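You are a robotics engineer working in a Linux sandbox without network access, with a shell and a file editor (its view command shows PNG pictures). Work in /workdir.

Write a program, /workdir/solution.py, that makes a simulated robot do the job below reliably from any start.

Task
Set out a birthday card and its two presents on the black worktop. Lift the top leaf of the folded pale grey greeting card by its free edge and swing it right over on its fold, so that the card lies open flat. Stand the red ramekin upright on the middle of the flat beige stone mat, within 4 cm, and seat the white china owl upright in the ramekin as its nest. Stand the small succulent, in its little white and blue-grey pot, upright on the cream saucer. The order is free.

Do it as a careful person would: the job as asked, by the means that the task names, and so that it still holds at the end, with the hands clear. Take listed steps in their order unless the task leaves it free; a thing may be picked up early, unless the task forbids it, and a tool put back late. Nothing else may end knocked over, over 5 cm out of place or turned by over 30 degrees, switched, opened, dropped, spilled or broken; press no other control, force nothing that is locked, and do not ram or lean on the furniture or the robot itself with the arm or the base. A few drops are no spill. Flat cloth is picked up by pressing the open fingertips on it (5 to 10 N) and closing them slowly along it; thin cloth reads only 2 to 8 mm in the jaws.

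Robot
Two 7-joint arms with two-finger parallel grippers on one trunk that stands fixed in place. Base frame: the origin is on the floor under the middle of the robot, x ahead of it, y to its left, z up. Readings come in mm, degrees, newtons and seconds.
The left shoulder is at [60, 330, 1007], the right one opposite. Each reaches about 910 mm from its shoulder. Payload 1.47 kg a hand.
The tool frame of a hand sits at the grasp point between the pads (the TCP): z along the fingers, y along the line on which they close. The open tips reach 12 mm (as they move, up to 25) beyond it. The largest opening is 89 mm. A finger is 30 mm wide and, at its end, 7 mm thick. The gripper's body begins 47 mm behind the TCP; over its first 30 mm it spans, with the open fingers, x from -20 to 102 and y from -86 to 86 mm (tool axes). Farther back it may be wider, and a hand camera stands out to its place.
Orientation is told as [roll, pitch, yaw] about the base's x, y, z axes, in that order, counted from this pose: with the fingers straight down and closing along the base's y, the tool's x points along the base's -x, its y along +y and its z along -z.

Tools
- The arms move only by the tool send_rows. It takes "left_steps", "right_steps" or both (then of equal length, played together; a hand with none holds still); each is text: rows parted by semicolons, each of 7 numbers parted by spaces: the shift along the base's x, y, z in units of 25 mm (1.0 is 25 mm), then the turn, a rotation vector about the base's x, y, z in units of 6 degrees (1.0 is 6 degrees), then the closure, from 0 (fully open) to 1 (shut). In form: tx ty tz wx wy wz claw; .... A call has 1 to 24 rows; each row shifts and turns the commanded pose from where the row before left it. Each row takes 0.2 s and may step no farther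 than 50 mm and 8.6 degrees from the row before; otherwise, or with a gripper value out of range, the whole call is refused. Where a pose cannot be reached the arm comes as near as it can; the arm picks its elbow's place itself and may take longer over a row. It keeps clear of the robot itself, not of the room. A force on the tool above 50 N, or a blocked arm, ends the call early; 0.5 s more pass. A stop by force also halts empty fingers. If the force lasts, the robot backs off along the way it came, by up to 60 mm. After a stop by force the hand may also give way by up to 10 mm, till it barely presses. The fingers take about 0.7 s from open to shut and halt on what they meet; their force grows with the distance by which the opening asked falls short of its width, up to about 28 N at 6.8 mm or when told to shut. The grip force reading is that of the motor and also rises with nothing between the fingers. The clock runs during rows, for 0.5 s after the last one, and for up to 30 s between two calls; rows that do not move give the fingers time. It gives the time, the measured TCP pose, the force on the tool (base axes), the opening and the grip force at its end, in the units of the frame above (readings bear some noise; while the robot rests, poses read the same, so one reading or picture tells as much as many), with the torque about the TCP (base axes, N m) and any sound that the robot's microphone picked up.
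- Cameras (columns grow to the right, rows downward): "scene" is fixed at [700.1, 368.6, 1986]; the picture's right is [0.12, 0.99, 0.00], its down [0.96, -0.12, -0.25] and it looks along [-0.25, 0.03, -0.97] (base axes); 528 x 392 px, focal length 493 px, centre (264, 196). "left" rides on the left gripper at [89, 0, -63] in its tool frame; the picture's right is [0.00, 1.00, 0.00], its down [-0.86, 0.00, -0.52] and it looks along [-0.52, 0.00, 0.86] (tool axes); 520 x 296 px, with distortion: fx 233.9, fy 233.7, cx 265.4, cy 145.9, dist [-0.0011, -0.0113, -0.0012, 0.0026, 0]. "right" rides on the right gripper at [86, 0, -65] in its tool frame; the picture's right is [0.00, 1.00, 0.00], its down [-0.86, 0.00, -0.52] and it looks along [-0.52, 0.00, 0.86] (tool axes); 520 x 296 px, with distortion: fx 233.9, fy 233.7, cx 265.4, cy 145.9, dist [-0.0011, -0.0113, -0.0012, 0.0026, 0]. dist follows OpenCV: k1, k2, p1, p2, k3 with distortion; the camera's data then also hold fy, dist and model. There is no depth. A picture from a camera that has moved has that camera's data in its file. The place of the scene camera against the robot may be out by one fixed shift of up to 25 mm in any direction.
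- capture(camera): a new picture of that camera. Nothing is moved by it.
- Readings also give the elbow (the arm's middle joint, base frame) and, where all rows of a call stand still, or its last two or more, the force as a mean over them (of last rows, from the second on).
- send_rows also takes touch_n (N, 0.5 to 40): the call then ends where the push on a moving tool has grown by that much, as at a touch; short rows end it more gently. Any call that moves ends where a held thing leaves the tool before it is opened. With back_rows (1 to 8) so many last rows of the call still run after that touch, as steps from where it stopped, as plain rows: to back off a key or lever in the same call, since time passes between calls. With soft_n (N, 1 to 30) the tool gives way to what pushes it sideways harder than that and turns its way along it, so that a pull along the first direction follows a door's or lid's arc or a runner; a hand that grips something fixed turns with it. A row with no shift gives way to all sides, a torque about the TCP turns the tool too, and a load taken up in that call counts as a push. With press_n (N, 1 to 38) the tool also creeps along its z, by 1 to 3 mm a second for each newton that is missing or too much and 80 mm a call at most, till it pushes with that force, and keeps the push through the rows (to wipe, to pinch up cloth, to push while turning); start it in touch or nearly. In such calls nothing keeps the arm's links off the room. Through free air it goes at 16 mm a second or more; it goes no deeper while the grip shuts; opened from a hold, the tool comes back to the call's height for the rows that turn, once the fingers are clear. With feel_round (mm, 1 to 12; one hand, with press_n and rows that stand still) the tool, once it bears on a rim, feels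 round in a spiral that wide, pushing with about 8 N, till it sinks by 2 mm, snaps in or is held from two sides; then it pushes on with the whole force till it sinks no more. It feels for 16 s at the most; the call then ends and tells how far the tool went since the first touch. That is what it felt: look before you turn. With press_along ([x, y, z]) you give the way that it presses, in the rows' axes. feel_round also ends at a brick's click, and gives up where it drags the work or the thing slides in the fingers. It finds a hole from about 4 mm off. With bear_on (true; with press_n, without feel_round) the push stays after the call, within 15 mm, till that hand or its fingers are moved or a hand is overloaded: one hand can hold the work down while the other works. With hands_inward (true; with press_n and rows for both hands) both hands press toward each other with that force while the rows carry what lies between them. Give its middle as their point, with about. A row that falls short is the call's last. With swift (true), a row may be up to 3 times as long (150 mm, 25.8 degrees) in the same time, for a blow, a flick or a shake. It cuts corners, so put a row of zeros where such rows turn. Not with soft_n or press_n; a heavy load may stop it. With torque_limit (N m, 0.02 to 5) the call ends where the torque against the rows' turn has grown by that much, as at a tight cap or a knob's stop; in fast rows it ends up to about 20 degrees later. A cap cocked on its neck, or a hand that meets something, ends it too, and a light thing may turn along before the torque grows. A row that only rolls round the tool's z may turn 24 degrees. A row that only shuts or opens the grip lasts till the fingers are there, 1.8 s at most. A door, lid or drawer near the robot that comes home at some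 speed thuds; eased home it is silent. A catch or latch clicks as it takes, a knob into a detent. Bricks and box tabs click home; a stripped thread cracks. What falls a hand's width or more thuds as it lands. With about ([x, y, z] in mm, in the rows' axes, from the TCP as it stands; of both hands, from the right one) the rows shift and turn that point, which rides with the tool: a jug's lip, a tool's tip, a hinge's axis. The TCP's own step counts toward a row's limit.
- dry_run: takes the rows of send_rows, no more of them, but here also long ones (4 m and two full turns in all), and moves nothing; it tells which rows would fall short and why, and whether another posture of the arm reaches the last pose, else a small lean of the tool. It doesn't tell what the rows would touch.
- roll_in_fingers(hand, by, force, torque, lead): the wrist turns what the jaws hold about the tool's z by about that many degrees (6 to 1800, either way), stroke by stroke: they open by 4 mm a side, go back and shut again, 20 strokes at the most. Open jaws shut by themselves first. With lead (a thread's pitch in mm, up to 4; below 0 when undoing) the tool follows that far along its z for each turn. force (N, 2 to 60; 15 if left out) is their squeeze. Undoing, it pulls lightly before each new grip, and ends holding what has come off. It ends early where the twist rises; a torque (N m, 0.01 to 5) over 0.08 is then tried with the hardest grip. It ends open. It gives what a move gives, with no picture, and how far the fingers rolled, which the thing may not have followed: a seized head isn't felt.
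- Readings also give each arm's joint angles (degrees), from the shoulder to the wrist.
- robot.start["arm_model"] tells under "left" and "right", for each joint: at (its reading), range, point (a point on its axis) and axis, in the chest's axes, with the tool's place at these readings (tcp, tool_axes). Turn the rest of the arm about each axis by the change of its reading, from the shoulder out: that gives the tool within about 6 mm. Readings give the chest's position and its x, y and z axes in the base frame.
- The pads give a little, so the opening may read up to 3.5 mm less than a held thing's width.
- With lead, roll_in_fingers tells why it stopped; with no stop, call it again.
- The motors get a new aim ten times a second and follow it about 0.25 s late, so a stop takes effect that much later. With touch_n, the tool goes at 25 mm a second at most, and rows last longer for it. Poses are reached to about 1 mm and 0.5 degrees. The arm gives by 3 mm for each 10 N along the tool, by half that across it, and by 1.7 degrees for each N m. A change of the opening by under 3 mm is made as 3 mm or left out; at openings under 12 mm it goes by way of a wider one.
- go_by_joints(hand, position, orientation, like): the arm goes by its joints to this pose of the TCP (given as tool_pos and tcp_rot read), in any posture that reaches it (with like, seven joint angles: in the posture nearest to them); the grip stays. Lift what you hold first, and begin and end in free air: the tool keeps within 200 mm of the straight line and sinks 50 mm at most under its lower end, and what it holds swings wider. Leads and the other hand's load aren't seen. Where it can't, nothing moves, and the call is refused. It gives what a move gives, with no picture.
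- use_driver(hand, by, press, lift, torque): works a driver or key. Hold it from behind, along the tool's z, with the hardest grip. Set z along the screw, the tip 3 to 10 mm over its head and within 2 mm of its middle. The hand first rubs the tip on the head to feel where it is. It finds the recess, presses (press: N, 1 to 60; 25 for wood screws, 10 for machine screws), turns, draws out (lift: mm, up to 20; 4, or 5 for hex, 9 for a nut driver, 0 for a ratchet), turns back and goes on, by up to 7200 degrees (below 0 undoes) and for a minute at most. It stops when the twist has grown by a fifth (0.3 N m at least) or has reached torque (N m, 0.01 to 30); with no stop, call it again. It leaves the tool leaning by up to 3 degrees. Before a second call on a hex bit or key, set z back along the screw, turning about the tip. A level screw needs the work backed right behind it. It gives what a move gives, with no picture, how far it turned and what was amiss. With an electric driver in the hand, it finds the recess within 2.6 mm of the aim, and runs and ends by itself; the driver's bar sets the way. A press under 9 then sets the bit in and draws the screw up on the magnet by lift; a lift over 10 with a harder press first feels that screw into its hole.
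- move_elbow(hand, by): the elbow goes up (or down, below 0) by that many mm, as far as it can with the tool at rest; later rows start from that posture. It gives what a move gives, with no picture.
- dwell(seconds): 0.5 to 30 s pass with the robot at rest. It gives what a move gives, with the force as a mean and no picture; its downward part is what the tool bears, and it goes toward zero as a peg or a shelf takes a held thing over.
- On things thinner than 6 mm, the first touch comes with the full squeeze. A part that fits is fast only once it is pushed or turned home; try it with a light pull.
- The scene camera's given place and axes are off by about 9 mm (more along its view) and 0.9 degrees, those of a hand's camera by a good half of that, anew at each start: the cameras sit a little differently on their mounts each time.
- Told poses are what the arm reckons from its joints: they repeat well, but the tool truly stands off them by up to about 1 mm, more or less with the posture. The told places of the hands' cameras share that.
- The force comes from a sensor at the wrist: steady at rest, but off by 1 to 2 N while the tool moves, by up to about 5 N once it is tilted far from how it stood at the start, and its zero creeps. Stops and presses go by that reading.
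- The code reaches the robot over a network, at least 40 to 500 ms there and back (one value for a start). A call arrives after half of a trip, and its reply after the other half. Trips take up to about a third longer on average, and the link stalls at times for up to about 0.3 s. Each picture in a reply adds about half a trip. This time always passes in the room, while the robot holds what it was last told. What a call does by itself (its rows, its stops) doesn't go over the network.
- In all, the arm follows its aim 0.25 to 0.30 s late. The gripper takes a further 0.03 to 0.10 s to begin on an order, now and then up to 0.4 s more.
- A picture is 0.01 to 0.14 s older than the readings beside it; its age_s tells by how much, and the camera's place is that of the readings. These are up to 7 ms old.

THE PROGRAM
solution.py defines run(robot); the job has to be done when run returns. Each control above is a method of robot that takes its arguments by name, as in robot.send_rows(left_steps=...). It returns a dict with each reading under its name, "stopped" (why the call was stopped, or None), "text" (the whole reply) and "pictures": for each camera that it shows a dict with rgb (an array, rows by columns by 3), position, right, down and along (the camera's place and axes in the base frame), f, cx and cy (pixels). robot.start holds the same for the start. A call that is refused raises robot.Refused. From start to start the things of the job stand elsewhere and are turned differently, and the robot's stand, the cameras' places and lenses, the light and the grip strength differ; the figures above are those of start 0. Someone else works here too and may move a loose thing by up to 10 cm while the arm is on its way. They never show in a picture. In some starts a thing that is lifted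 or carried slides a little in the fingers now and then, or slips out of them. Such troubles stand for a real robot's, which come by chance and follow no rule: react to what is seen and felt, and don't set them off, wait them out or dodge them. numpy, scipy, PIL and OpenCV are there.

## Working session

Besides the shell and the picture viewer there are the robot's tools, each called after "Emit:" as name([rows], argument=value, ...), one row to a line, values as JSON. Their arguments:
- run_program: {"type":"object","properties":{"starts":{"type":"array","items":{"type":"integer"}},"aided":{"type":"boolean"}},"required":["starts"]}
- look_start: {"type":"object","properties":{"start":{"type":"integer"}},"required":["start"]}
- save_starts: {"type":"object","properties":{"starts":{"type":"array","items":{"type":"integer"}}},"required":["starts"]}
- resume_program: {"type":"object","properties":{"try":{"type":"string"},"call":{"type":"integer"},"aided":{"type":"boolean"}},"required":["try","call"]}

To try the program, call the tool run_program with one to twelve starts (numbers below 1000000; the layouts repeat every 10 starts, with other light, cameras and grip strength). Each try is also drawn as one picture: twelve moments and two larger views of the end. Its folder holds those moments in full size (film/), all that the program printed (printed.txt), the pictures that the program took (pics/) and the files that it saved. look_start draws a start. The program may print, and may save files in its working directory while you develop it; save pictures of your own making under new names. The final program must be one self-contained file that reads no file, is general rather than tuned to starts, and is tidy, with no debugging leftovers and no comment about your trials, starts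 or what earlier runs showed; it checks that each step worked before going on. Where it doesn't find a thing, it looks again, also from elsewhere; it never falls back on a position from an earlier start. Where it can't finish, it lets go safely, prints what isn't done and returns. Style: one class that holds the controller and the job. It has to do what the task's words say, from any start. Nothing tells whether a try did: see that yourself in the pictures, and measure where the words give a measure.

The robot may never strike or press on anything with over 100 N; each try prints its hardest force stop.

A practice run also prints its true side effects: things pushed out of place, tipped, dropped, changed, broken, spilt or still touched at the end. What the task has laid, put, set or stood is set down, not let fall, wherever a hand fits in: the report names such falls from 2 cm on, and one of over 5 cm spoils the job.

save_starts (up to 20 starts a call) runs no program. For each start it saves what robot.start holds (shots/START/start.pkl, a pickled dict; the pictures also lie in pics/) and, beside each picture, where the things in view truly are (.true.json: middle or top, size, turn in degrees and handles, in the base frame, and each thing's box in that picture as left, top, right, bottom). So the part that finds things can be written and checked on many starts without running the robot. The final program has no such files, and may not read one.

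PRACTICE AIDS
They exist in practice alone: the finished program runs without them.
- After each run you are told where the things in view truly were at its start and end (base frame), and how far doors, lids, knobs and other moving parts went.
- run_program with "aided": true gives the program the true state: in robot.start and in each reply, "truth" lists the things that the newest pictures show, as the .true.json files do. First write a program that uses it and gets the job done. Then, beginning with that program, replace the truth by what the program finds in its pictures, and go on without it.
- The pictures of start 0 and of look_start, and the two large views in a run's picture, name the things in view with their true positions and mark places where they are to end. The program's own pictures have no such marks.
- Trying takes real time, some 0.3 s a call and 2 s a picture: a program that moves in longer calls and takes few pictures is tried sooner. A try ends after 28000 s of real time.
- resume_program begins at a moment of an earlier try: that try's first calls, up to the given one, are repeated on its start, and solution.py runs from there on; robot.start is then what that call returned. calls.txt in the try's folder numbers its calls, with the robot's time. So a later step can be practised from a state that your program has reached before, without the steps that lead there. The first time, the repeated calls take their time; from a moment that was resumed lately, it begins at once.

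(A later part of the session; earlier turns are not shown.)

```bash
cd /workdir && ls -R | head -80 && cat dev/m1.py
```

```text
.:
dev
pics
runs
shots
solution.py
start0
tools
view

./dev:
base.py
e1.py
e2.py
e3.py
e4.py
e5.py
m1.py

./pics:

./runs:
002_start14
003_start15
004_start15
005_start13
006_start13
007_start20
007_start21
007_start24

./runs/002_start14:
calls.txt
film
film.png
log.pkl
pics
printed.txt
solution.py

./runs/002_start14/film:
00_0s.png
01_5s.png
02_11s.png
03_17s.png
04_23s.png
05_31s.png
06_36s.png
07_41s.png
08_48s.png
09_53s.png
10_56s.png
11_56s.png

./runs/002_start14/pics:
000_left.json
000_left.png
000_right.json
000_right.png
000_scene.json
000_scene.png
002_left.json
002_left.png
005_left.json
005_left.png
007_left.json
007_left.png
010_left.json
010_left.png
012_left.json
012_left.png
016_left.json
016_left.png
018_left.json
018_left.png
021_left.json
021_left.png
023_left.json
023_left.png
025_left.json
import pickle
import cv2
import numpy as np
from types import SimpleNamespace
from scipy.sparse import coo_matrix
from scipy.sparse.csgraph import dijkstra
from scipy.spatial.transform import Rotation

TABLE = 910.0
SHOULDER = {"left": np.array([60.0, 330.0, 1007.0]), "right": np.array([60.0, -330.0, 1007.0])}
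DOWN = np.diag([-1.0, 1.0, -1.0])
UP = np.array([0.0, 0.0, 1.0])
FULL = 89.0
LEAF, SPINE = 147.0, 105.0
THINGS = {
    "ramekin": SimpleNamespace(radius=45, top=46, seat=8, grip=40, aside=39.5, opening=42, widths=(3, 16)),
    "owl": SimpleNamespace(radius=31, top=96, grip=67, aside=0, opening=FULL, widths=(44, 68)),
    "succulent": SimpleNamespace(radius=39, top=93, grip=52, aside=0, opening=FULL, widths=(70, 83)),
    "saucer": SimpleNamespace(radius=75, top=20, seat=6),
    "mat": SimpleNamespace(radius=125, top=8, seat=8),
}

def turn(axis, degrees):
    return Rotation.from_euler(axis, degrees, degrees=True).as_matrix()

def attitude(yaw, lean=0.0):
    return turn("z", yaw) @ turn("y", -lean) @ DOWN

def bearing(point, hand="left"):
    d = np.asarray(point)[:2] - SHOULDER[hand][:2]
    return np.degrees(np.arctan2(d[1], d[0]))

def slack(hand, point, rot):
    d = point - 247 * rot[:, 2] - SHOULDER[hand]
    along = d @ rot[:, 2]
    return 649 - np.hypot(along, np.sqrt(max(d @ d - along ** 2, 0)) - 76)

def hand_balls(opening):
    half = opening / 2
    balls = [(x, s * (half + 7), z, 9) for s in (-1, 1) for x in (-8, 8) for z in (20 - opening ** 2 / 700, -5, -24)]
    balls += [(0, s * (40 + 0.4 * opening), -40 - 0.3 * opening, 12) for s in (-1, 1)]
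    balls += [(2, y, -66, 24) for y in (-28, 0, 28)] + [(-42, 0, -90, 20), (89, 0, -78, 22)]
    return np.array(balls, float)

class Trouble(Exception):
    pass

class Job:
    def __init__(self, robot):
        self.robot = robot
        self.now = robot.start
        self.opening = {"left": FULL, "right": FULL}
        self.at = {}
        self.log = []
        self.truth = {}
        self.note(robot.start)
        for c, p in robot.start["pictures"].items():
            self.keep(c, p, "start")

    def note(self, o):
        if "left_tool_pos" in o:
            self.now = o
        names = {"white china owl": "owl", "small succulent": "succulent", "stone plant mat": "mat", "greeting card": "card", "greeting card back leaf": "leaf"}
        for t in o.get("truth") or []:
            n = names.get(t["name"], t["name"])
            if "top" in t:
                if n != "saucer": continue
                t = dict(centre=t["top"], foot_top_z=[t["top"][2] - 6], yaw=t["yaw"], tilt=0)
            old = self.truth.get(n)
            if old and n in (*THINGS, "card") and n != getattr(self, "busy", None) and np.hypot(*(np.array(old["centre"]) - t["centre"])[:2]) > 6:
                print("!! MOVED", n, old["centre"], old["yaw"], "->", t["centre"], t["yaw"], "t", self.now["t"], "tcp", self.now["left_tool_pos"])
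            self.truth[n] = t
        return o

    def keep(self, cam, pic, tag):
        meta = {k: v for k, v in pic.items() if k != "rgb"}
        self.log.append(dict(tag=tag, cam=cam, pic=meta, png=cv2.imencode(".png", pic["rgb"])[1], truth=dict(self.truth),
                             state={k: v for k, v in self.now.items() if k not in ("pictures", "truth", "text", "arm_model")}))

    def look(self, tag, cam="left"):
        o = self.note(self.robot.capture(camera=cam))
        self.keep(cam, o["pictures"][cam], tag)
        for n in THINGS:
            if n in self.truth:
                t = self.truth[n]
                self.at[n] = np.array([*t["centre"][:2], t["foot_top_z"][0]])
        if "leaf" in self.truth:
            t = self.truth["leaf"]
            self.card = (np.array(t["pivot"]), np.degrees(np.arctan2(t["axis"][1], t["axis"][0])), t["now"])

    def pose(self, hand):
        return np.array(self.now[hand + "_tool_pos"]), turn("xyz", self.now[hand + "_tcp_rot"]) @ DOWN

    def rows(self, hand, poses, step, twist):
        point, rot = self.pose(hand)
        rows = []
        for goal, aim in poses:
            shift, spin = goal - point, Rotation.from_matrix(aim @ rot.T).as_rotvec(degrees=True)
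            count = int(np.ceil(max(np.linalg.norm(shift) / step, np.linalg.norm(spin) / twist, 1e-3)))
            rows += [[*shift / count / 25, *spin / count / 6, 1 - self.opening[hand] / FULL]] * count
            point, rot = goal, aim
        return [" ".join(f"{v:.4f}" for v in row) for row in rows]

    def follow(self, hand, poses, step=40, twist=8, **options):
        rows = self.rows(hand, poses, step, twist)
        for i in range(0, len(rows), 24):
            self.note(self.robot.send_rows(**{hand + "_steps": ";".join(rows[i:i + 24])}, **options))
            if self.now["stopped"]:
                if "as much as was asked" not in self.now["stopped"]: print("!! STOP", self.now["stopped"])
                return self.now["stopped"]
        p, R = self.pose(hand)
        e = np.linalg.norm(p - poses[-1][0]); a = np.degrees(Rotation.from_matrix(R @ poses[-1][1].T).magnitude())
        if e > 4 or a > 2 or self.now[hand + "_elbow"][2] < 1150: print("!! SHORT", hand, e.round(1), a.round(1), p, self.now[hand + "_joint angles"], self.now[hand + "_elbow"])
        return None

    def move(self, hand, point, rot=None, **options):
        return self.follow(hand, [(np.asarray(point, float), self.pose(hand)[1] if rot is None else rot)], **options)

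    def grip(self, hand, opening):
        self.opening[hand] = opening
        self.move(hand, *self.pose(hand))
        return self.now[hand + "_grip_width"]

    def travel(self, hand, point, rot):
        here, now = self.pose(hand)
        safe = TABLE + 150
        poses = []
        if here[2] < safe - 3:
            poses.append((here - now[:, 2] * (safe - here[2]) / -now[2, 2], now))
        if point[2] < safe - 3:
            poses.append((point - rot[:, 2] * (safe - point[2]) / -rot[2, 2], rot))
        return self.follow(hand, poses + [(point, rot)])

    def view_pose(self, target, distance, yaw, aside=0.0):
        for lean in range(0, 45, 5):
            rot = attitude(yaw, lean)
            ray = rot @ np.array([-0.42, aside, 0.91])
            point = target - distance * ray / np.linalg.norm(ray) - rot @ np.array([89, 0, -63.0])
            point[2] = max(point[2], TABLE + 150)
            if slack("left", point, rot) > 25:
                break
        return point, rot

    def obstacles(self, without):
        discs = [(*self.at[n][:2], THINGS[n].radius, self.at[n][2] + THINGS[n].top) for n in THINGS if n not in without and n in self.at]
        if "card" not in without:
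            hinge, heading, angle = self.card
            for r in (40, 85, 130):
                for x in (-32, 0, 32):
                    p = hinge + turn("z", heading) @ turn("x", angle) @ np.array([x, r, 0.0])
                    discs.append((*p[:2], 24, p[2] + 17 * np.sin(np.radians(angle))))
        return np.array(discs)

    def clearance(self, point, rot, opening, discs):
        balls = hand_balls(opening)
        at = point + balls[:, :3] @ rot.T
        beside = np.linalg.norm(at[:, None, :2] - discs[:, :2], axis=2) - discs[:, 2]
        above = at[:, None, 2] - discs[:, 3]
        return (np.hypot(beside.clip(0), above.clip(0)) - balls[:, 3:]).min()

    def plan_grasp(self, name, goal, base):
        thing, start = THINGS[name], self.at[name]
        discs = self.obstacles([name])
        over = self.at[base][2] + THINGS[base].top + 18 - goal[2]
        best = None
        for lean in (0, 10, 20, 30):
            for side in ((-1, 1) if thing.aside else (0,)):
                total, yaws = 0.25 * lean, []
                for foot, rise in ((start, 35), (goal, over)):
                    options = []
                    for yaw in bearing(foot) - np.arange(15, 121, 5):
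                        rot = attitude(yaw, lean)
                        point = foot + thing.grip * UP + side * thing.aside * rot[:, 1]
                        room = min(self.clearance(point - back * rot[:, 2], rot, thing.opening, discs) for back in (0, 40))
                        reach = min(slack("left", point + rise * UP, rot), slack("left", point - 95 * rot[:, 2], rot))
                        options.append((3 * max(0, 18 - room) + 3 * max(0, 20 - reach) + 0.1 * abs(yaw) + 0.3 * max(0, yaw - bearing(foot) + 25), yaw))
                    cost, yaw = min(options)
                    total += cost
                    yaws.append(yaw)
                if best is None or total < best[0]:
                    best = (total, lean, side, *yaws)
        print("grasp", name, np.round(best, 1))
        return best[1:]

    def route(self, name, start, goal, yaws, lean, hold):
        thing = THINGS[name]
        spots = np.array([*self.at.values(), start, goal])[:, :2]
        xs = np.arange(min(start[0], goal[0]) - 30, spots[:, 0].max() + 20, 10.0)
        ys = np.arange(min(start[1], goal[1]) - 100, max(start[1], goal[1]) + 100, 10.0)
        grid = np.stack(np.meshgrid(xs, ys, indexing="ij"), -1)
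        span = goal[:2] - start[:2]
        discs = self.obstacles([name])
        balls = hand_balls(self.now["left_grip_width"])
        offsets = np.vstack([(balls[:, :3] - hold) @ attitude(0, lean).T, [0, 0, thing.radius]])
        radii = np.append(balls[:, 3], thing.radius)

        def yaw_at(xy):
            return yaws[0] + (yaws[1] - yaws[0]) * ((xy - start[:2]) @ span / max(span @ span, 1)).clip(0, 1)

        def height_at(xy):
            a = np.radians(yaw_at(xy))[..., None]
            x = xy[..., :1] + np.cos(a) * offsets[:, 0] - np.sin(a) * offsets[:, 1]
            y = xy[..., 1:] + np.sin(a) * offsets[:, 0] + np.cos(a) * offsets[:, 1]
            need = np.full(xy.shape[:-1], TABLE + 30)
            for cx, cy, radius, top in discs:
                gap = np.hypot(x - cx, y - cy) - radius - radii
                need = np.maximum(need, (top + 18 + radii - offsets[:, 2] - 4 * (gap - 15).clip(0)).max(-1))
            return need

        cost = 1 + (height_at(grid) - TABLE - 30) / 10 + (grid[..., 0] < start[0] - 5) * 0.3
        index = np.arange(cost.size).reshape(cost.shape)
        links = []
        for dx, dy in ((0, 1), (1, 0), (1, 1), (1, -1), (1, 2), (1, -2), (2, 1), (2, -1)):
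            a = index[:len(xs) - dx, max(0, -dy):len(ys) - max(0, dy)].ravel()
            b = a + dx * len(ys) + dy
            links.append((np.hypot(dx, dy) * (cost.flat[a] + cost.flat[b]), a, b))
        weight, a, b = map(np.concatenate, zip(*links))
        cells = grid.reshape(-1, 2)
        first, last = (np.linalg.norm(cells - p[:2], axis=1).argmin() for p in (start, goal))
        _, towards = dijkstra(coo_matrix((weight, (a, b)), (cost.size,) * 2), False, last, True)
        path = [first]
        while path[-1] != last:
            path.append(towards[path[-1]])
        xy = np.vstack([start[:2], cells[path[1:-1]], goal[:2]])
        xy[1:-1] = (xy[:-2] + xy[1:-1] + xy[2:]) / 3
        z = height_at(xy)
        print("route", name, len(xy), "heights", (z - TABLE).round().astype(int).tolist())
        poses = []
        for p, h, yaw in zip(xy, z, yaw_at(xy)):
            rot = attitude(yaw, lean)
            poses.append((np.array([*p, h]) - rot @ hold, rot))
        return poses

    def rel(self, tag, name):
        p, R = self.pose("left"); t = self.truth[name]
        print("  ", tag, name, "in hand", (R.T @ (np.array(t["centre"]) - p)).round(1), "tilt", t["tilt"], "foot", t["foot_top_z"][0], "w", self.now["left_grip_width"], "F", self.now["left_force"], "t", self.now["t"])

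    def put(self, name, base):
        thing = THINGS[name]
        for _ in range(3):
            seen = self.at[name]
            lean, side, yaw, yaw2 = self.plan_grasp(name, self.at[base] + THINGS[base].seat * UP, base)
            rot = attitude(yaw, lean)
            hold = rot.T @ -(thing.grip * UP + side * thing.aside * rot[:, 1])
            self.opening["left"] = thing.opening
            self.travel("left", self.at[name] - rot @ hold - 100 * rot[:, 2], rot)
            self.look("hover " + name)
            if np.linalg.norm(self.at[name] - seen) < 12:
                break
        point = self.at[name] - rot @ hold
        if self.follow("left", [(point - 75 * rot[:, 2], rot), (point, rot)], step=5, touch_n=5):
            raise Trouble("touched on the way down")
        self.look("between " + name)
        if np.linalg.norm(self.at[name] - rot @ hold - self.pose("left")[0]) > 8:
            raise Trouble("moved")
        self.busy = name
        width = self.grip("left", 0)
        self.rel("grip", name)
        if not thing.widths[0] < width < thing.widths[1]:
            raise Trouble(f"width {width}")
        goal = self.at[base] + THINGS[base].seat * UP
        poses = self.route(name, self.at[name], goal, (yaw, yaw2), lean, hold)
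        for part in (poses[:1], poses[1:]):
            stop = self.follow("left", part, step=25 if len(part) > 1 else 10)
            self.look("carry " + name); self.rel("carry", name)
            if stop: raise Trouble(stop)
        for _ in range(2):
            p, rot = self.pose("left")
            hold = rot.T @ (self.at[name] - p)
            d = self.at[base][:2] - self.at[name][:2]
            if np.linalg.norm(d) < 2: break
            stop = self.move("left", p + [*d, 0], step=15)
            self.look("carry " + name); self.rel("carry2", name)
            if stop: raise Trouble(stop)
        p, rot = self.pose("left")
        drop = self.at[name][2] - goal[2]
        stop = self.follow("left", [(p - d * UP, rot) for d in (*np.arange(5, drop - 6, 5), *np.arange(drop - 6, drop + 12, 2))], touch_n=3)
        self.rel("set", name)
        self.grip("left", thing.opening)
        self.move("left", self.pose("left")[0] - 100 * rot[:, 2], step=15)
        self.look("placed " + name); self.rel("placed", name)
        self.busy = None

    def open_card(self):
        self.opening["left"] = 36
        hinge, heading, angle = self.card
        self.travel("left", *self.view_pose(hinge + [0, 70, 20], 260, bearing(hinge) - 20))
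        self.look("card a")
        self.travel("left", *self.view_pose(hinge + [0, 70, 20], 260, -75))
        self.look("card b")
        hinge, heading, angle = self.card
        self.busy = "card"
        frame = turn("z", heading)

        def edge(angle, radius, tilt=None, skew=0, along=0):
            point = hinge + frame @ turn("x", angle) @ np.array([along, radius, 0.0])
            return point, frame @ turn("x", (angle if tilt is None else tilt) - 90) @ turn("y", -skew) @ DOWN

        def st(tag):
            print("  ", tag, "leaf", self.truth["leaf"]["now"], self.truth["leaf"]["pivot"], self.truth["card"]["centre"], self.now["left_force"], self.now["right_force"], self.now["left_joint angles"], self.now["right_joint angles"])
        point, rot = edge(angle, LEAF + 55)
        self.follow("left", [(point + 80 * UP, rot), (point, rot)])
        self.look("card near"); 
        self.follow("left", [edge(angle, LEAF + 2)], step=15)
        print("card width", self.grip("left", 0))
        self.follow("left", [edge(a, LEAF + 3) for a in np.linspace(angle, 57, 6)[1:]])
        self.grip("left", 28)
        self.follow("left", [edge(57, LEAF + 50)], step=15)
        self.opening["left"] = 0
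        rot = frame @ turn("x", -40) @ DOWN
        tip = hinge + frame @ np.array([12, 122, 0.0])
        self.follow("left", [(tip + frame @ np.array([0, 60, 100.0]), rot)])
        self.look("card raised"); st("raised")
        self.follow("left", [(tip + 8 * UP - 25 * rot[:, 2], rot)], step=25)
        self.move("left", self.pose("left")[0] - 16 * UP, step=1.5, touch_n=3)
        self.look("card held"); st("held")
        angle = self.card[2]
        skew = next((s for s in (0, 15, 25, 35, 45) if slack("right", *edge(angle, LEAF + 2, 90, s, -15)) > 25 and slack("right", edge(angle, LEAF + 2, 90, s, -15)[0] - 60 * edge(angle, LEAF + 2, 90, s, -15)[1][:, 2], edge(angle, LEAF + 2, 90, s, -15)[1]) > 15), 45)
        skew2 = next((s for s in (0, 15, 25, 35, 45) if slack("right", *edge(90, LEAF + 2, 90, s, -15)) > 25), 45)
        print("skews", skew, skew2)
        self.opening["right"] = 40
        point, rot = edge(angle, LEAF + 1, 90, skew, -15)
        self.follow("right", [(np.array([hinge[0] - 40, hinge[1] - 150, 1130]), rot), (point - 60 * rot[:, 2], rot)])
        self.look("card right", "right")
        self.follow("right", [(point, rot)], step=15)
        self.follow("right", [edge(a, LEAF + 1, 90, s, -15) for a, s in zip(np.linspace(angle, 90, 7), np.linspace(skew, skew2, 7))][1:])
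        print("card width", self.grip("right", 0)); st("pinched")
        self.follow("right", [edge(a, LEAF + 2, None, skew2, -15) for a in np.linspace(90, 160, 15)[1:]])
        st("over")
        self.grip("right", 20)
        point, rot = self.pose("right")
        self.follow("right", [(point - 40 * rot[:, 2], rot)], step=10)
        self.opening["right"] = 0
        self.follow("right", [(point - 40 * rot[:, 2] + 120 * UP, attitude(0, 10))]); st("let go")
        self.look("card over"); st("let go")
        self.move("left", self.pose("left")[0] + [0, 30, 140], step=20)
        self.follow("right", [(np.array([300, -330, 1200.0]), attitude(0))])
        self.opening["left"] = FULL
        self.travel("left", *self.view_pose(hinge, 300, bearing(hinge) - 20))
        self.look("card open"); st("end")

    def survey(self, tag):
        for b in (-40, 5, 50):
            self.travel("left", SHOULDER["left"] + turn("z", b) @ np.array([300, 0, 215.0]), attitude(b - 15, -10))
            self.look(tag)
        self.look(tag, "scene")

    def run(self):
        self.follow("right", [(np.array([300, -330, 1200.0]), attitude(0))])
        self.survey("survey")
        for off, dist, aside in ((20, 290, 0.45), (80, 190, -0.3), (150, 200, 0.3), (20, 190, 0)):
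            c = self.at["ramekin"]
            self.travel("left", *self.view_pose(c + 30 * UP, dist, bearing(c) - off, aside))
            self.look("calib")
        for name, base in (("ramekin", "mat"), ("owl", "ramekin"), ("succulent", "saucer")):
            for _ in range(3):
                try:
                    c = self.at[base]
                    if base != "ramekin":
                        self.travel("left", *self.view_pose(c, 290, bearing(c) - 20)); self.look("target " + base)
                    self.put(name, base)
                    break
                except Trouble as why:
                    print("!! TROUBLE", name, why)
                    self.grip("left", THINGS[name].opening)
                    p, rot = self.pose("left")
                    self.move("left", p - 100 * rot[:, 2], step=15)
                    self.look("after trouble " + name); self.rel("after", name)
                    self.busy = None
                    if self.truth[name]["tilt"] > 30: break
        self.open_card()
        self.survey("final")

def run(robot):
    job = Job(robot)
    try:
        job.run()
    finally:
        pickle.dump(job.log, open("log.pkl", "wb"))
```

```bash
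cd /workdir && cat runs/007_start20/printed.txt | cut -c1-260 | head -150; ls runs/007_start20
```

```text
grasp ramekin [14.4  0.  -1.  -8.1  1.1]
!! MOVED ramekin [405.0, 435.0, 933.0] 44.0 -> [404.0, 367.0, 933.0] 46.0 t 33.0 tcp [399.6, 396.0, 950.4]
!! TROUBLE ramekin moved
   after ramekin in hand [ -8.5 -27.9 117.1] tilt 0 foot 910.0 w 41.4 F [0.0, 0.1, -0.2] t 36.4
grasp ramekin [ 17.4   0.   -1.  -38.9   1.1]
   grip ramekin in hand [-0.1 39.  17.5] tilt 1 foot 910.0 w 8.9 F [-0.5, 0.1, 2.7] t 49.9
route ramekin 25 heights [30, 30, 30, 30, 30, 30, 30, 30, 30, 30, 30, 30, 30, 30, 30, 30, 30, 30, 30, 30, 30, 30, 30, 30, 30]
   carry ramekin in hand [ 0.  39.3 17.8] tilt 3 foot 934.0 w 8.9 F [0.0, -0.3, -1.7] t 51.2
   carry ramekin in hand [ 0.1 39.2 18.5] tilt 3 foot 936.0 w 8.9 F [-0.1, 0.0, -1.8] t 57.0
   set ramekin in hand [-0.5 39.  17.8] tilt 2 foot 918.0 w 8.9 F [0.1, -0.1, -2.0] t 59.9
!! SHORT left 47.5 0.2 [ 541.2  707.  1013.4] [-175.3, -59.5, 89.6, 67.9, 61.4, 100.9, 114.5] [316.0, 362.1, 1156.0]
   placed ramekin in hand [-0.2 39.4 72.7] tilt 0 foot 918.0 w 42.2 F [-0.2, 0.4, 0.1] t 62.7
grasp owl [ 24.6  10.    0.  -17.    0.9]
!! SHORT left 312.7 20.3 [ 541.7  706.2 1015.8] [-175.7, -59.3, 89.8, 67.3, 61.2, 101.3, 114.7] [314.9, 363.1, 1156.9]
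   grip owl in hand [ 4.3 -0.7 21.9] tilt 1 foot 910.0 w 55.9 F [-0.1, -0.3, 0.1] t 85.4
route owl 31 heights [30, 30, 30, 30, 30, 30, 30, 30, 30, 30, 30, 30, 30, 30, 30, 30, 30, 30, 30, 30, 30, 30, 30, 30, 43, 72, 72, 72, 72, 72, 72]
   carry owl in hand [ 4.8 -1.8 21.3] tilt 1 foot 936.0 w 55.9 F [0.1, -0.1, -1.2] t 86.8
!! SHORT left 68.1 3.7 [ 582.7  693.1 1049. ] [-175.6, -56.7, 89.7, 65.2, 68.4, 99.7, 114.4] [307.9, 364.1, 1167.9]
   carry owl in hand [ 4.3 -1.1 21.6] tilt 1 foot 978.0 w 55.9 F [-0.2, -0.1, -1.4] t 93.9
!! SHORT left 65.9 0.5 [ 581.   695.2 1049.2] [-175.1, -56.7, 89.3, 66.1, 68.2, 99.1, 113.9] [308.1, 361.1, 1168.1]
   carry2 owl in hand [ 4.7 -1.4 21.7] tilt 1 foot 978.0 w 55.9 F [0.2, 0.1, -1.5] t 95.1
!! SHORT left 64.2 0.1 [ 580.2  696.6 1049.5] [-175.5, -56.6, 89.5, 65.8, 68.2, 99.2, 113.8] [308.0, 363.0, 1168.9]
   carry2 owl in hand [ 4.  -0.8 22.1] tilt 1 foot 979.0 w 55.9 F [0.0, 0.0, -1.3] t 96.3
   set owl in hand [ 4.8 -1.  22. ] tilt 1 foot 961.0 w 55.9 F [0.1, -0.1, -1.4] t 98.5
!! SHORT left 69.0 0.4 [ 574.2  695.8 1062.2] [-175.4, -52.4, 93.4, 65.8, 62.9, 97.4, 114.4] [297.3, 362.8, 1182.9]
   placed owl in hand [  8.3 -96.5 121.6] tilt 93 foot 894.0 w 88.8 F [-0.1, 0.0, 0.2] t 101.1
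grasp succulent [  8.1  10.    0.  -18.2 -38.2]
   grip succulent in hand [ 0.5 -0.8  5.7] tilt 0 foot 910.0 w 78.1 F [-0.1, 0.0, 0.1] t 114.3
route succulent 13 heights [30, 30, 30, 30, 30, 30, 38, 38, 38, 38, 38, 38, 38]
   carry succulent in hand [ 1.1 -0.3  5.9] tilt 0 foot 939.0 w 78.1 F [-0.1, 0.0, -2.9] t 115.6
   carry succulent in hand [ 0.9 -0.9  6.7] tilt 1 foot 946.0 w 78.1 F [0.1, -0.1, -2.4] t 119.0
   set succulent in hand [ 1.  -0.4  6. ] tilt 0 foot 916.0 w 78.1 F [-0.1, 0.1, -2.3] t 122.1
   placed succulent in hand [  0.5  -0.9 106.6] tilt 0 foot 916.0 w 88.8 F [-0.1, -0.2, 0.0] t 125.3
card width 0.4
   raised leaf 46.4 [400.0, 117.0, 911.0] [400.0, 191.0, 910.0] [0.2, -0.5, 0.3] [0.4, 0.1, -0.2] [-93.0, -35.2, 57.2, 128.4, 55.2, 106.2, 130.0] [31.1, -40.6, -15.1, 110.1, -10.3, 109.3, -163.8]
   held leaf 46.4 [400.0, 117.0, 911.0] [400.0, 191.0, 910.0] [-0.2, -0.2, 1.2] [0.4, 0.3, 0.0] [-89.4, -38.2, 65.4, 139.2, 64.1, 96.1, 127.4] [31.1, -40.6, -15.1, 110.1, -10.3, 109.3, -163.8]
skews 15 0
!! SHORT right 47.7 0.3 [ 368.3  188.5 1086.6] [48.0, 21.6, 22.3, 73.2, -22.3, 81.7, -109.0] [148.1, -203.0, 1261.0]
!! SHORT right 55.8 0.1 [ 373.6  203.9 1063. ] [29.4, 32.8, 54.1, 70.9, -40.9, 86.0, -99.8] [200.0, -202.0, 1236.9]
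card width 0.0
   pinched leaf 44.8 [401.0, 117.0, 911.0] [401.0, 191.0, 910.0] [-0.1, -0.3, 1.4] [0.3, 0.3, 0.0] [-89.4, -38.2, 65.4, 139.2, 64.1, 96.0, 127.4] [11.6, 28.6, 60.4, 77.9, -24.4, 87.1, -110.4]
!! SHORT right 0.6 0.3 [384.6  -6.6 961.8] [-69.7, 70.0, 91.5, 154.9, -14.6, 6.6, -157.2] [205.2, -570.0, 1108.0]
   over leaf 44.7 [401.0, 117.0, 911.0] [402.0, 191.0, 910.0] [-0.2, 0.1, 1.5] [0.9, 0.7, -0.2] [-89.4, -38.2, 65.4, 139.2, 64.1, 96.0, 127.4] [-69.7, 70.0, 91.5, 154.9, -14.6, 6.6, -157.2]
!! SHORT right 1.7 0.2 [385.6  -7.9 961.5] [-69.9, 70.1, 91.5, 154.8, -14.6, 6.9, -157.1] [203.9, -570.1, 1108.0]
!! SHORT right 1.0 0.1 [384.8 -45.2 975.6] [-80.0, 72.8, 95.2, 156.5, -15.4, 15.1, -156.8] [159.9, -595.1, 1098.1]
   let go leaf 44.4 [401.0, 117.0, 911.0] [402.0, 191.0, 910.0] [0.1, -0.7, 1.2] [0.0, 0.6, -0.2] [-89.3, -38.2, 65.3, 139.2, 64.1, 96.0, 127.4] [-87.0, 20.4, 140.6, 112.9, -21.8, 77.7, -121.5]
   let go leaf 44.4 [401.0, 117.0, 911.0] [402.0, 191.0, 910.0] [0.1, -0.7, 1.2] [0.0, 0.6, -0.2] [-89.3, -38.2, 65.3, 139.2, 64.1, 96.0, 127.4] [-87.0, 20.4, 140.6, 112.9, -21.8, 77.7, -121.5]
   end leaf 44.4 [401.0, 117.0, 911.0] [402.0, 191.0, 910.0] [0.1, 0.4, -0.1] [0.4, 0.3, -0.1] [-65.7, -58.6, 48.1, 109.5, 43.1, 111.0, 113.2] [-103.7, 54.2, 151.3, 107.6, -26.7, 120.1, -135.8]
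calls.txt
film
film.png
log.pkl
pics
printed.txt
solution.py
```

```bash
cd /workdir && cat tools/kin.py tools/cam.py tools/mont.py; python3 -c "
import pickle
s=pickle.load(open('shots/0/start.pkl','rb'))
print(s.keys())
import pprint
pprint.pprint(s['arm_model'],width=200)
"; cat runs/007_start20/calls.txt | cut -c1-220 | head -60
```

```text
import numpy as np, pickle
from scipy.spatial.transform import Rotation as Rot
from scipy.optimize import least_squares
R0=np.diag([-1.,1.,-1.])
def rpy2R(r): return Rot.from_euler('xyz',r,degrees=True).as_matrix()@R0
S=pickle.load(open('/workdir/shots/0/start.pkl','rb'))
CH=np.array([0,0,1007.])
def rod(a,t):
    K=np.array([[0,-a[2],a[1]],[a[2],0,-a[0]],[-a[1],a[0],0]]); return np.eye(3)+np.sin(t)*K+(1-np.cos(t))*K@K
def fk(h,q):
    m=S['arm_model'][h]; R=np.eye(3); t=np.zeros(3); pts=[]
    for a,p,q0,qq in zip(m['axis'],m['point'],m['at'],q):
        p=np.array(p); pts.append(R@p+t+CH)
        Q=rod(np.array(a)/np.linalg.norm(a),np.radians(qq-q0))
        t=R@(p-Q@p)+t; R=R@Q
    return R@np.array(m['tcp'])+t+CH, R@np.array(m['tool_axes']).T, np.array(pts)
def ik(h,p,R,q0,w=0.02):
    rg=np.array(S['arm_model'][h]['range']); q0=np.clip(q0,rg[:,0]+1.1,rg[:,1]-1.1)
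    def f(q):
        P,Q,_=fk(h,q); return np.r_[P-p,3*Rot.from_matrix(Q@R.T).as_rotvec(degrees=True),w*(q-q0)]
    r=least_squares(f,q0,bounds=(rg[:,0]+1,rg[:,1]-1),max_nfev=60)
    return r.x,np.linalg.norm(r.fun[:6])
import numpy as np, cv2
def proj(p,X):
    d=np.asarray(X,float)-p['position']
    z=d@p['along']; x=d@p['right']/z; y=d@p['down']/z
    if 'dist' in p:
        k1,k2,p1,p2,k3=p['dist']; r=x*x+y*y; g=1+r*(k1+r*(k2+r*k3))
        x,y=x*g+2*p1*x*y+p2*(r+2*x*x), y*g+p1*(r+2*y*y)+2*p2*x*y
    return np.stack([p['cx']+p['f']*x,p['cy']+p.get('fy',p['f'])*y],-1)
def circle(c,r,z,n=90):
    a=np.linspace(0,2*np.pi,n); return np.stack([c[0]+r*np.cos(a),c[1]+r*np.sin(a),np.full(n,z)],-1)
import sys, cv2, numpy as np
def mont(ims, cols, scale=1.0, labels=None):
    h=max(i.shape[0] for i in ims); w=max(i.shape[1] for i in ims)
    rows=(len(ims)+cols-1)//cols
    H=int(h*scale);W=int(w*scale)
    out=np.zeros((rows*H,cols*W,3),np.uint8)
    for k,i in enumerate(ims):
        j=cv2.resize(i,(int(i.shape[1]*scale),int(i.shape[0]*scale)),interpolation=cv2.INTER_CUBIC if scale>1 else cv2.INTER_AREA)
        if labels: cv2.putText(j,str(labels[k]),(3,14),0,0.5,(0,255,255),1)
        out[k//cols*H:k//cols*H+j.shape[0],k%cols*W:k%cols*W+j.shape[1]]=j
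    return out
if __name__=='__main__':
    out,cols,scale=sys.argv[1],int(sys.argv[2]),float(sys.argv[3])
    fs=sys.argv[4:]
    cv2.imwrite(out,mont([cv2.imread(f) for f in fs],cols,scale,['/'.join(f.split('/')[-3::2]) for f in fs]))
dict_keys(['stopped', 'text', 't', 'left_tool_pos', 'left_tcp_rot', 'left_force', 'left_torque', 'left_grip_width', 'left_gripper_force', 'left_joint angles', 'left_elbow', 'right_tool_pos', 'right_tcp_rot', 'right_force', 'right_torque', 'right_grip_width', 'right_gripper_force', 'right_joint angles', 'right_elbow', 'chest position', 'chest axes', 'pictures', 'arm_model'])
{'left': {'at': [-57.9, -22.35, 17.33, 108.26, 6.51, 93.14, 138.56],
          'axis': [[0.0, 0.0, -1.0], [-0.8471, 0.5314, 0.0], [0.2021, 0.3221, -0.9249], [-0.6622, 0.7407, 0.1133], [-0.7485, -0.6608, -0.0549], [-0.6618, 0.7497, 0.0001], [-0.0001, -0.0003, 1.0]],
          'point': [[60.0, 330.0, 0.0], [60.0, 330.0, 0.0], [0.8, 235.6, 271.0], [38.7, 266.6, 290.0], [297.7, 483.5, 385.7], [297.7, 483.5, 385.7], [354.7, 533.8, 288.8]],
          'range': [[-175.0, 175.0], [-116.0, 118.0], [-175.0, 175.0], [-3.0, 181.0], [-175.0, 175.0], [-95.0, 178.0], [-175.0, 175.0]],
          'slides': [False, False, False, False, False, False, False],
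          'tcp': [354.7, 533.9, 139.0],
          'tool_axes': [[-1.0, 0.0001, -0.0001], [0.0001, 1.0, 0.0003], [0.0001, 0.0003, -1.0]]},
 'right': {'at': [49.12, -2.48, 4.79, 83.53, 0.21, 98.92, -126.03],
           'axis': [[0.0, 0.0, 1.0], [-0.756, 0.6545, 0.0], [-0.0283, -0.0326, 0.9991], [-0.808, 0.5892, -0.0036], [0.5816, 0.7985, 0.1553], [-0.8083, 0.5888, 0.0], [0.0001, 0.0001, -1.0]],
           'point': [[60.0, -330.0, 0.0], [60.0, -330.0, 0.0], [51.7, -339.6, 292.7], [82.6, -297.2, 295.0], [274.5, -33.2, 424.7], [274.5, -33.2, 424.7], [319.3, 28.2, 327.7]],
           'range': [[-175.0, 175.0], [-116.0, 118.0], [-175.0, 175.0], [-3.0, 181.0], [-175.0, 175.0], [-95.0, 178.0], [-175.0, 175.0]],
           'slides': [False, False, False, False, False, False, False],
           'tcp': [319.3, 28.2, 177.9],
           'tool_axes': [[-1.0, 0.0007, -0.0001], [0.0006, 1.0, 0.0001], [0.0001, 0.0001, -1.0]]}}
1 2.5 s send_rows
2 4.8 s send_rows
3 5.0 s capture
4 7.0 s send_rows
5 7.2 s capture
6 9.2 s send_rows
7 9.4 s capture
8 9.7 s capture
9 12.3 s send_rows
10 12.5 s capture
11 14.9 s send_rows
12 15.1 s capture
13 17.8 s send_rows
14 18.0 s capture
15 22.3 s send_rows
16 22.4 s capture
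17 24.9 s send_rows
18 25.1 s capture
19 28.0 s send_rows
20 28.2 s capture
21 33.0 s send_rows
22 33.2 s capture
23 34.3 s send_rows
24 36.4 s send_rows
25 36.6 s capture
26 39.4 s send_rows
27 39.6 s capture
28 43.2 s send_rows
29 43.4 s capture
30 48.3 s send_rows
31 48.4 s capture
32 49.9 s send_rows
33 51.2 s send_rows
34 51.4 s capture
35 57.0 s send_rows
36 57.2 s capture
37 59.9 s send_rows
38 61.2 s send_rows
39 62.7 s send_rows
40 62.9 s capture
41 64.5 s send_rows
42 64.7 s capture
43 70.3 s send_rows
44 75.8 s send_rows
45 81.4 s send_rows
46 83.3 s send_rows
47 83.5 s capture
48 85.4 s send_rows
49 86.8 s send_rows
50 86.9 s capture
51 92.6 s send_rows
52 93.9 s send_rows
53 94.0 s capture
54 95.1 s send_rows
55 95.3 s capture
56 96.3 s send_rows
57 96.5 s capture
58 98.5 s send_rows
59 99.8 s send_rows
60 101.1 s send_rows
```

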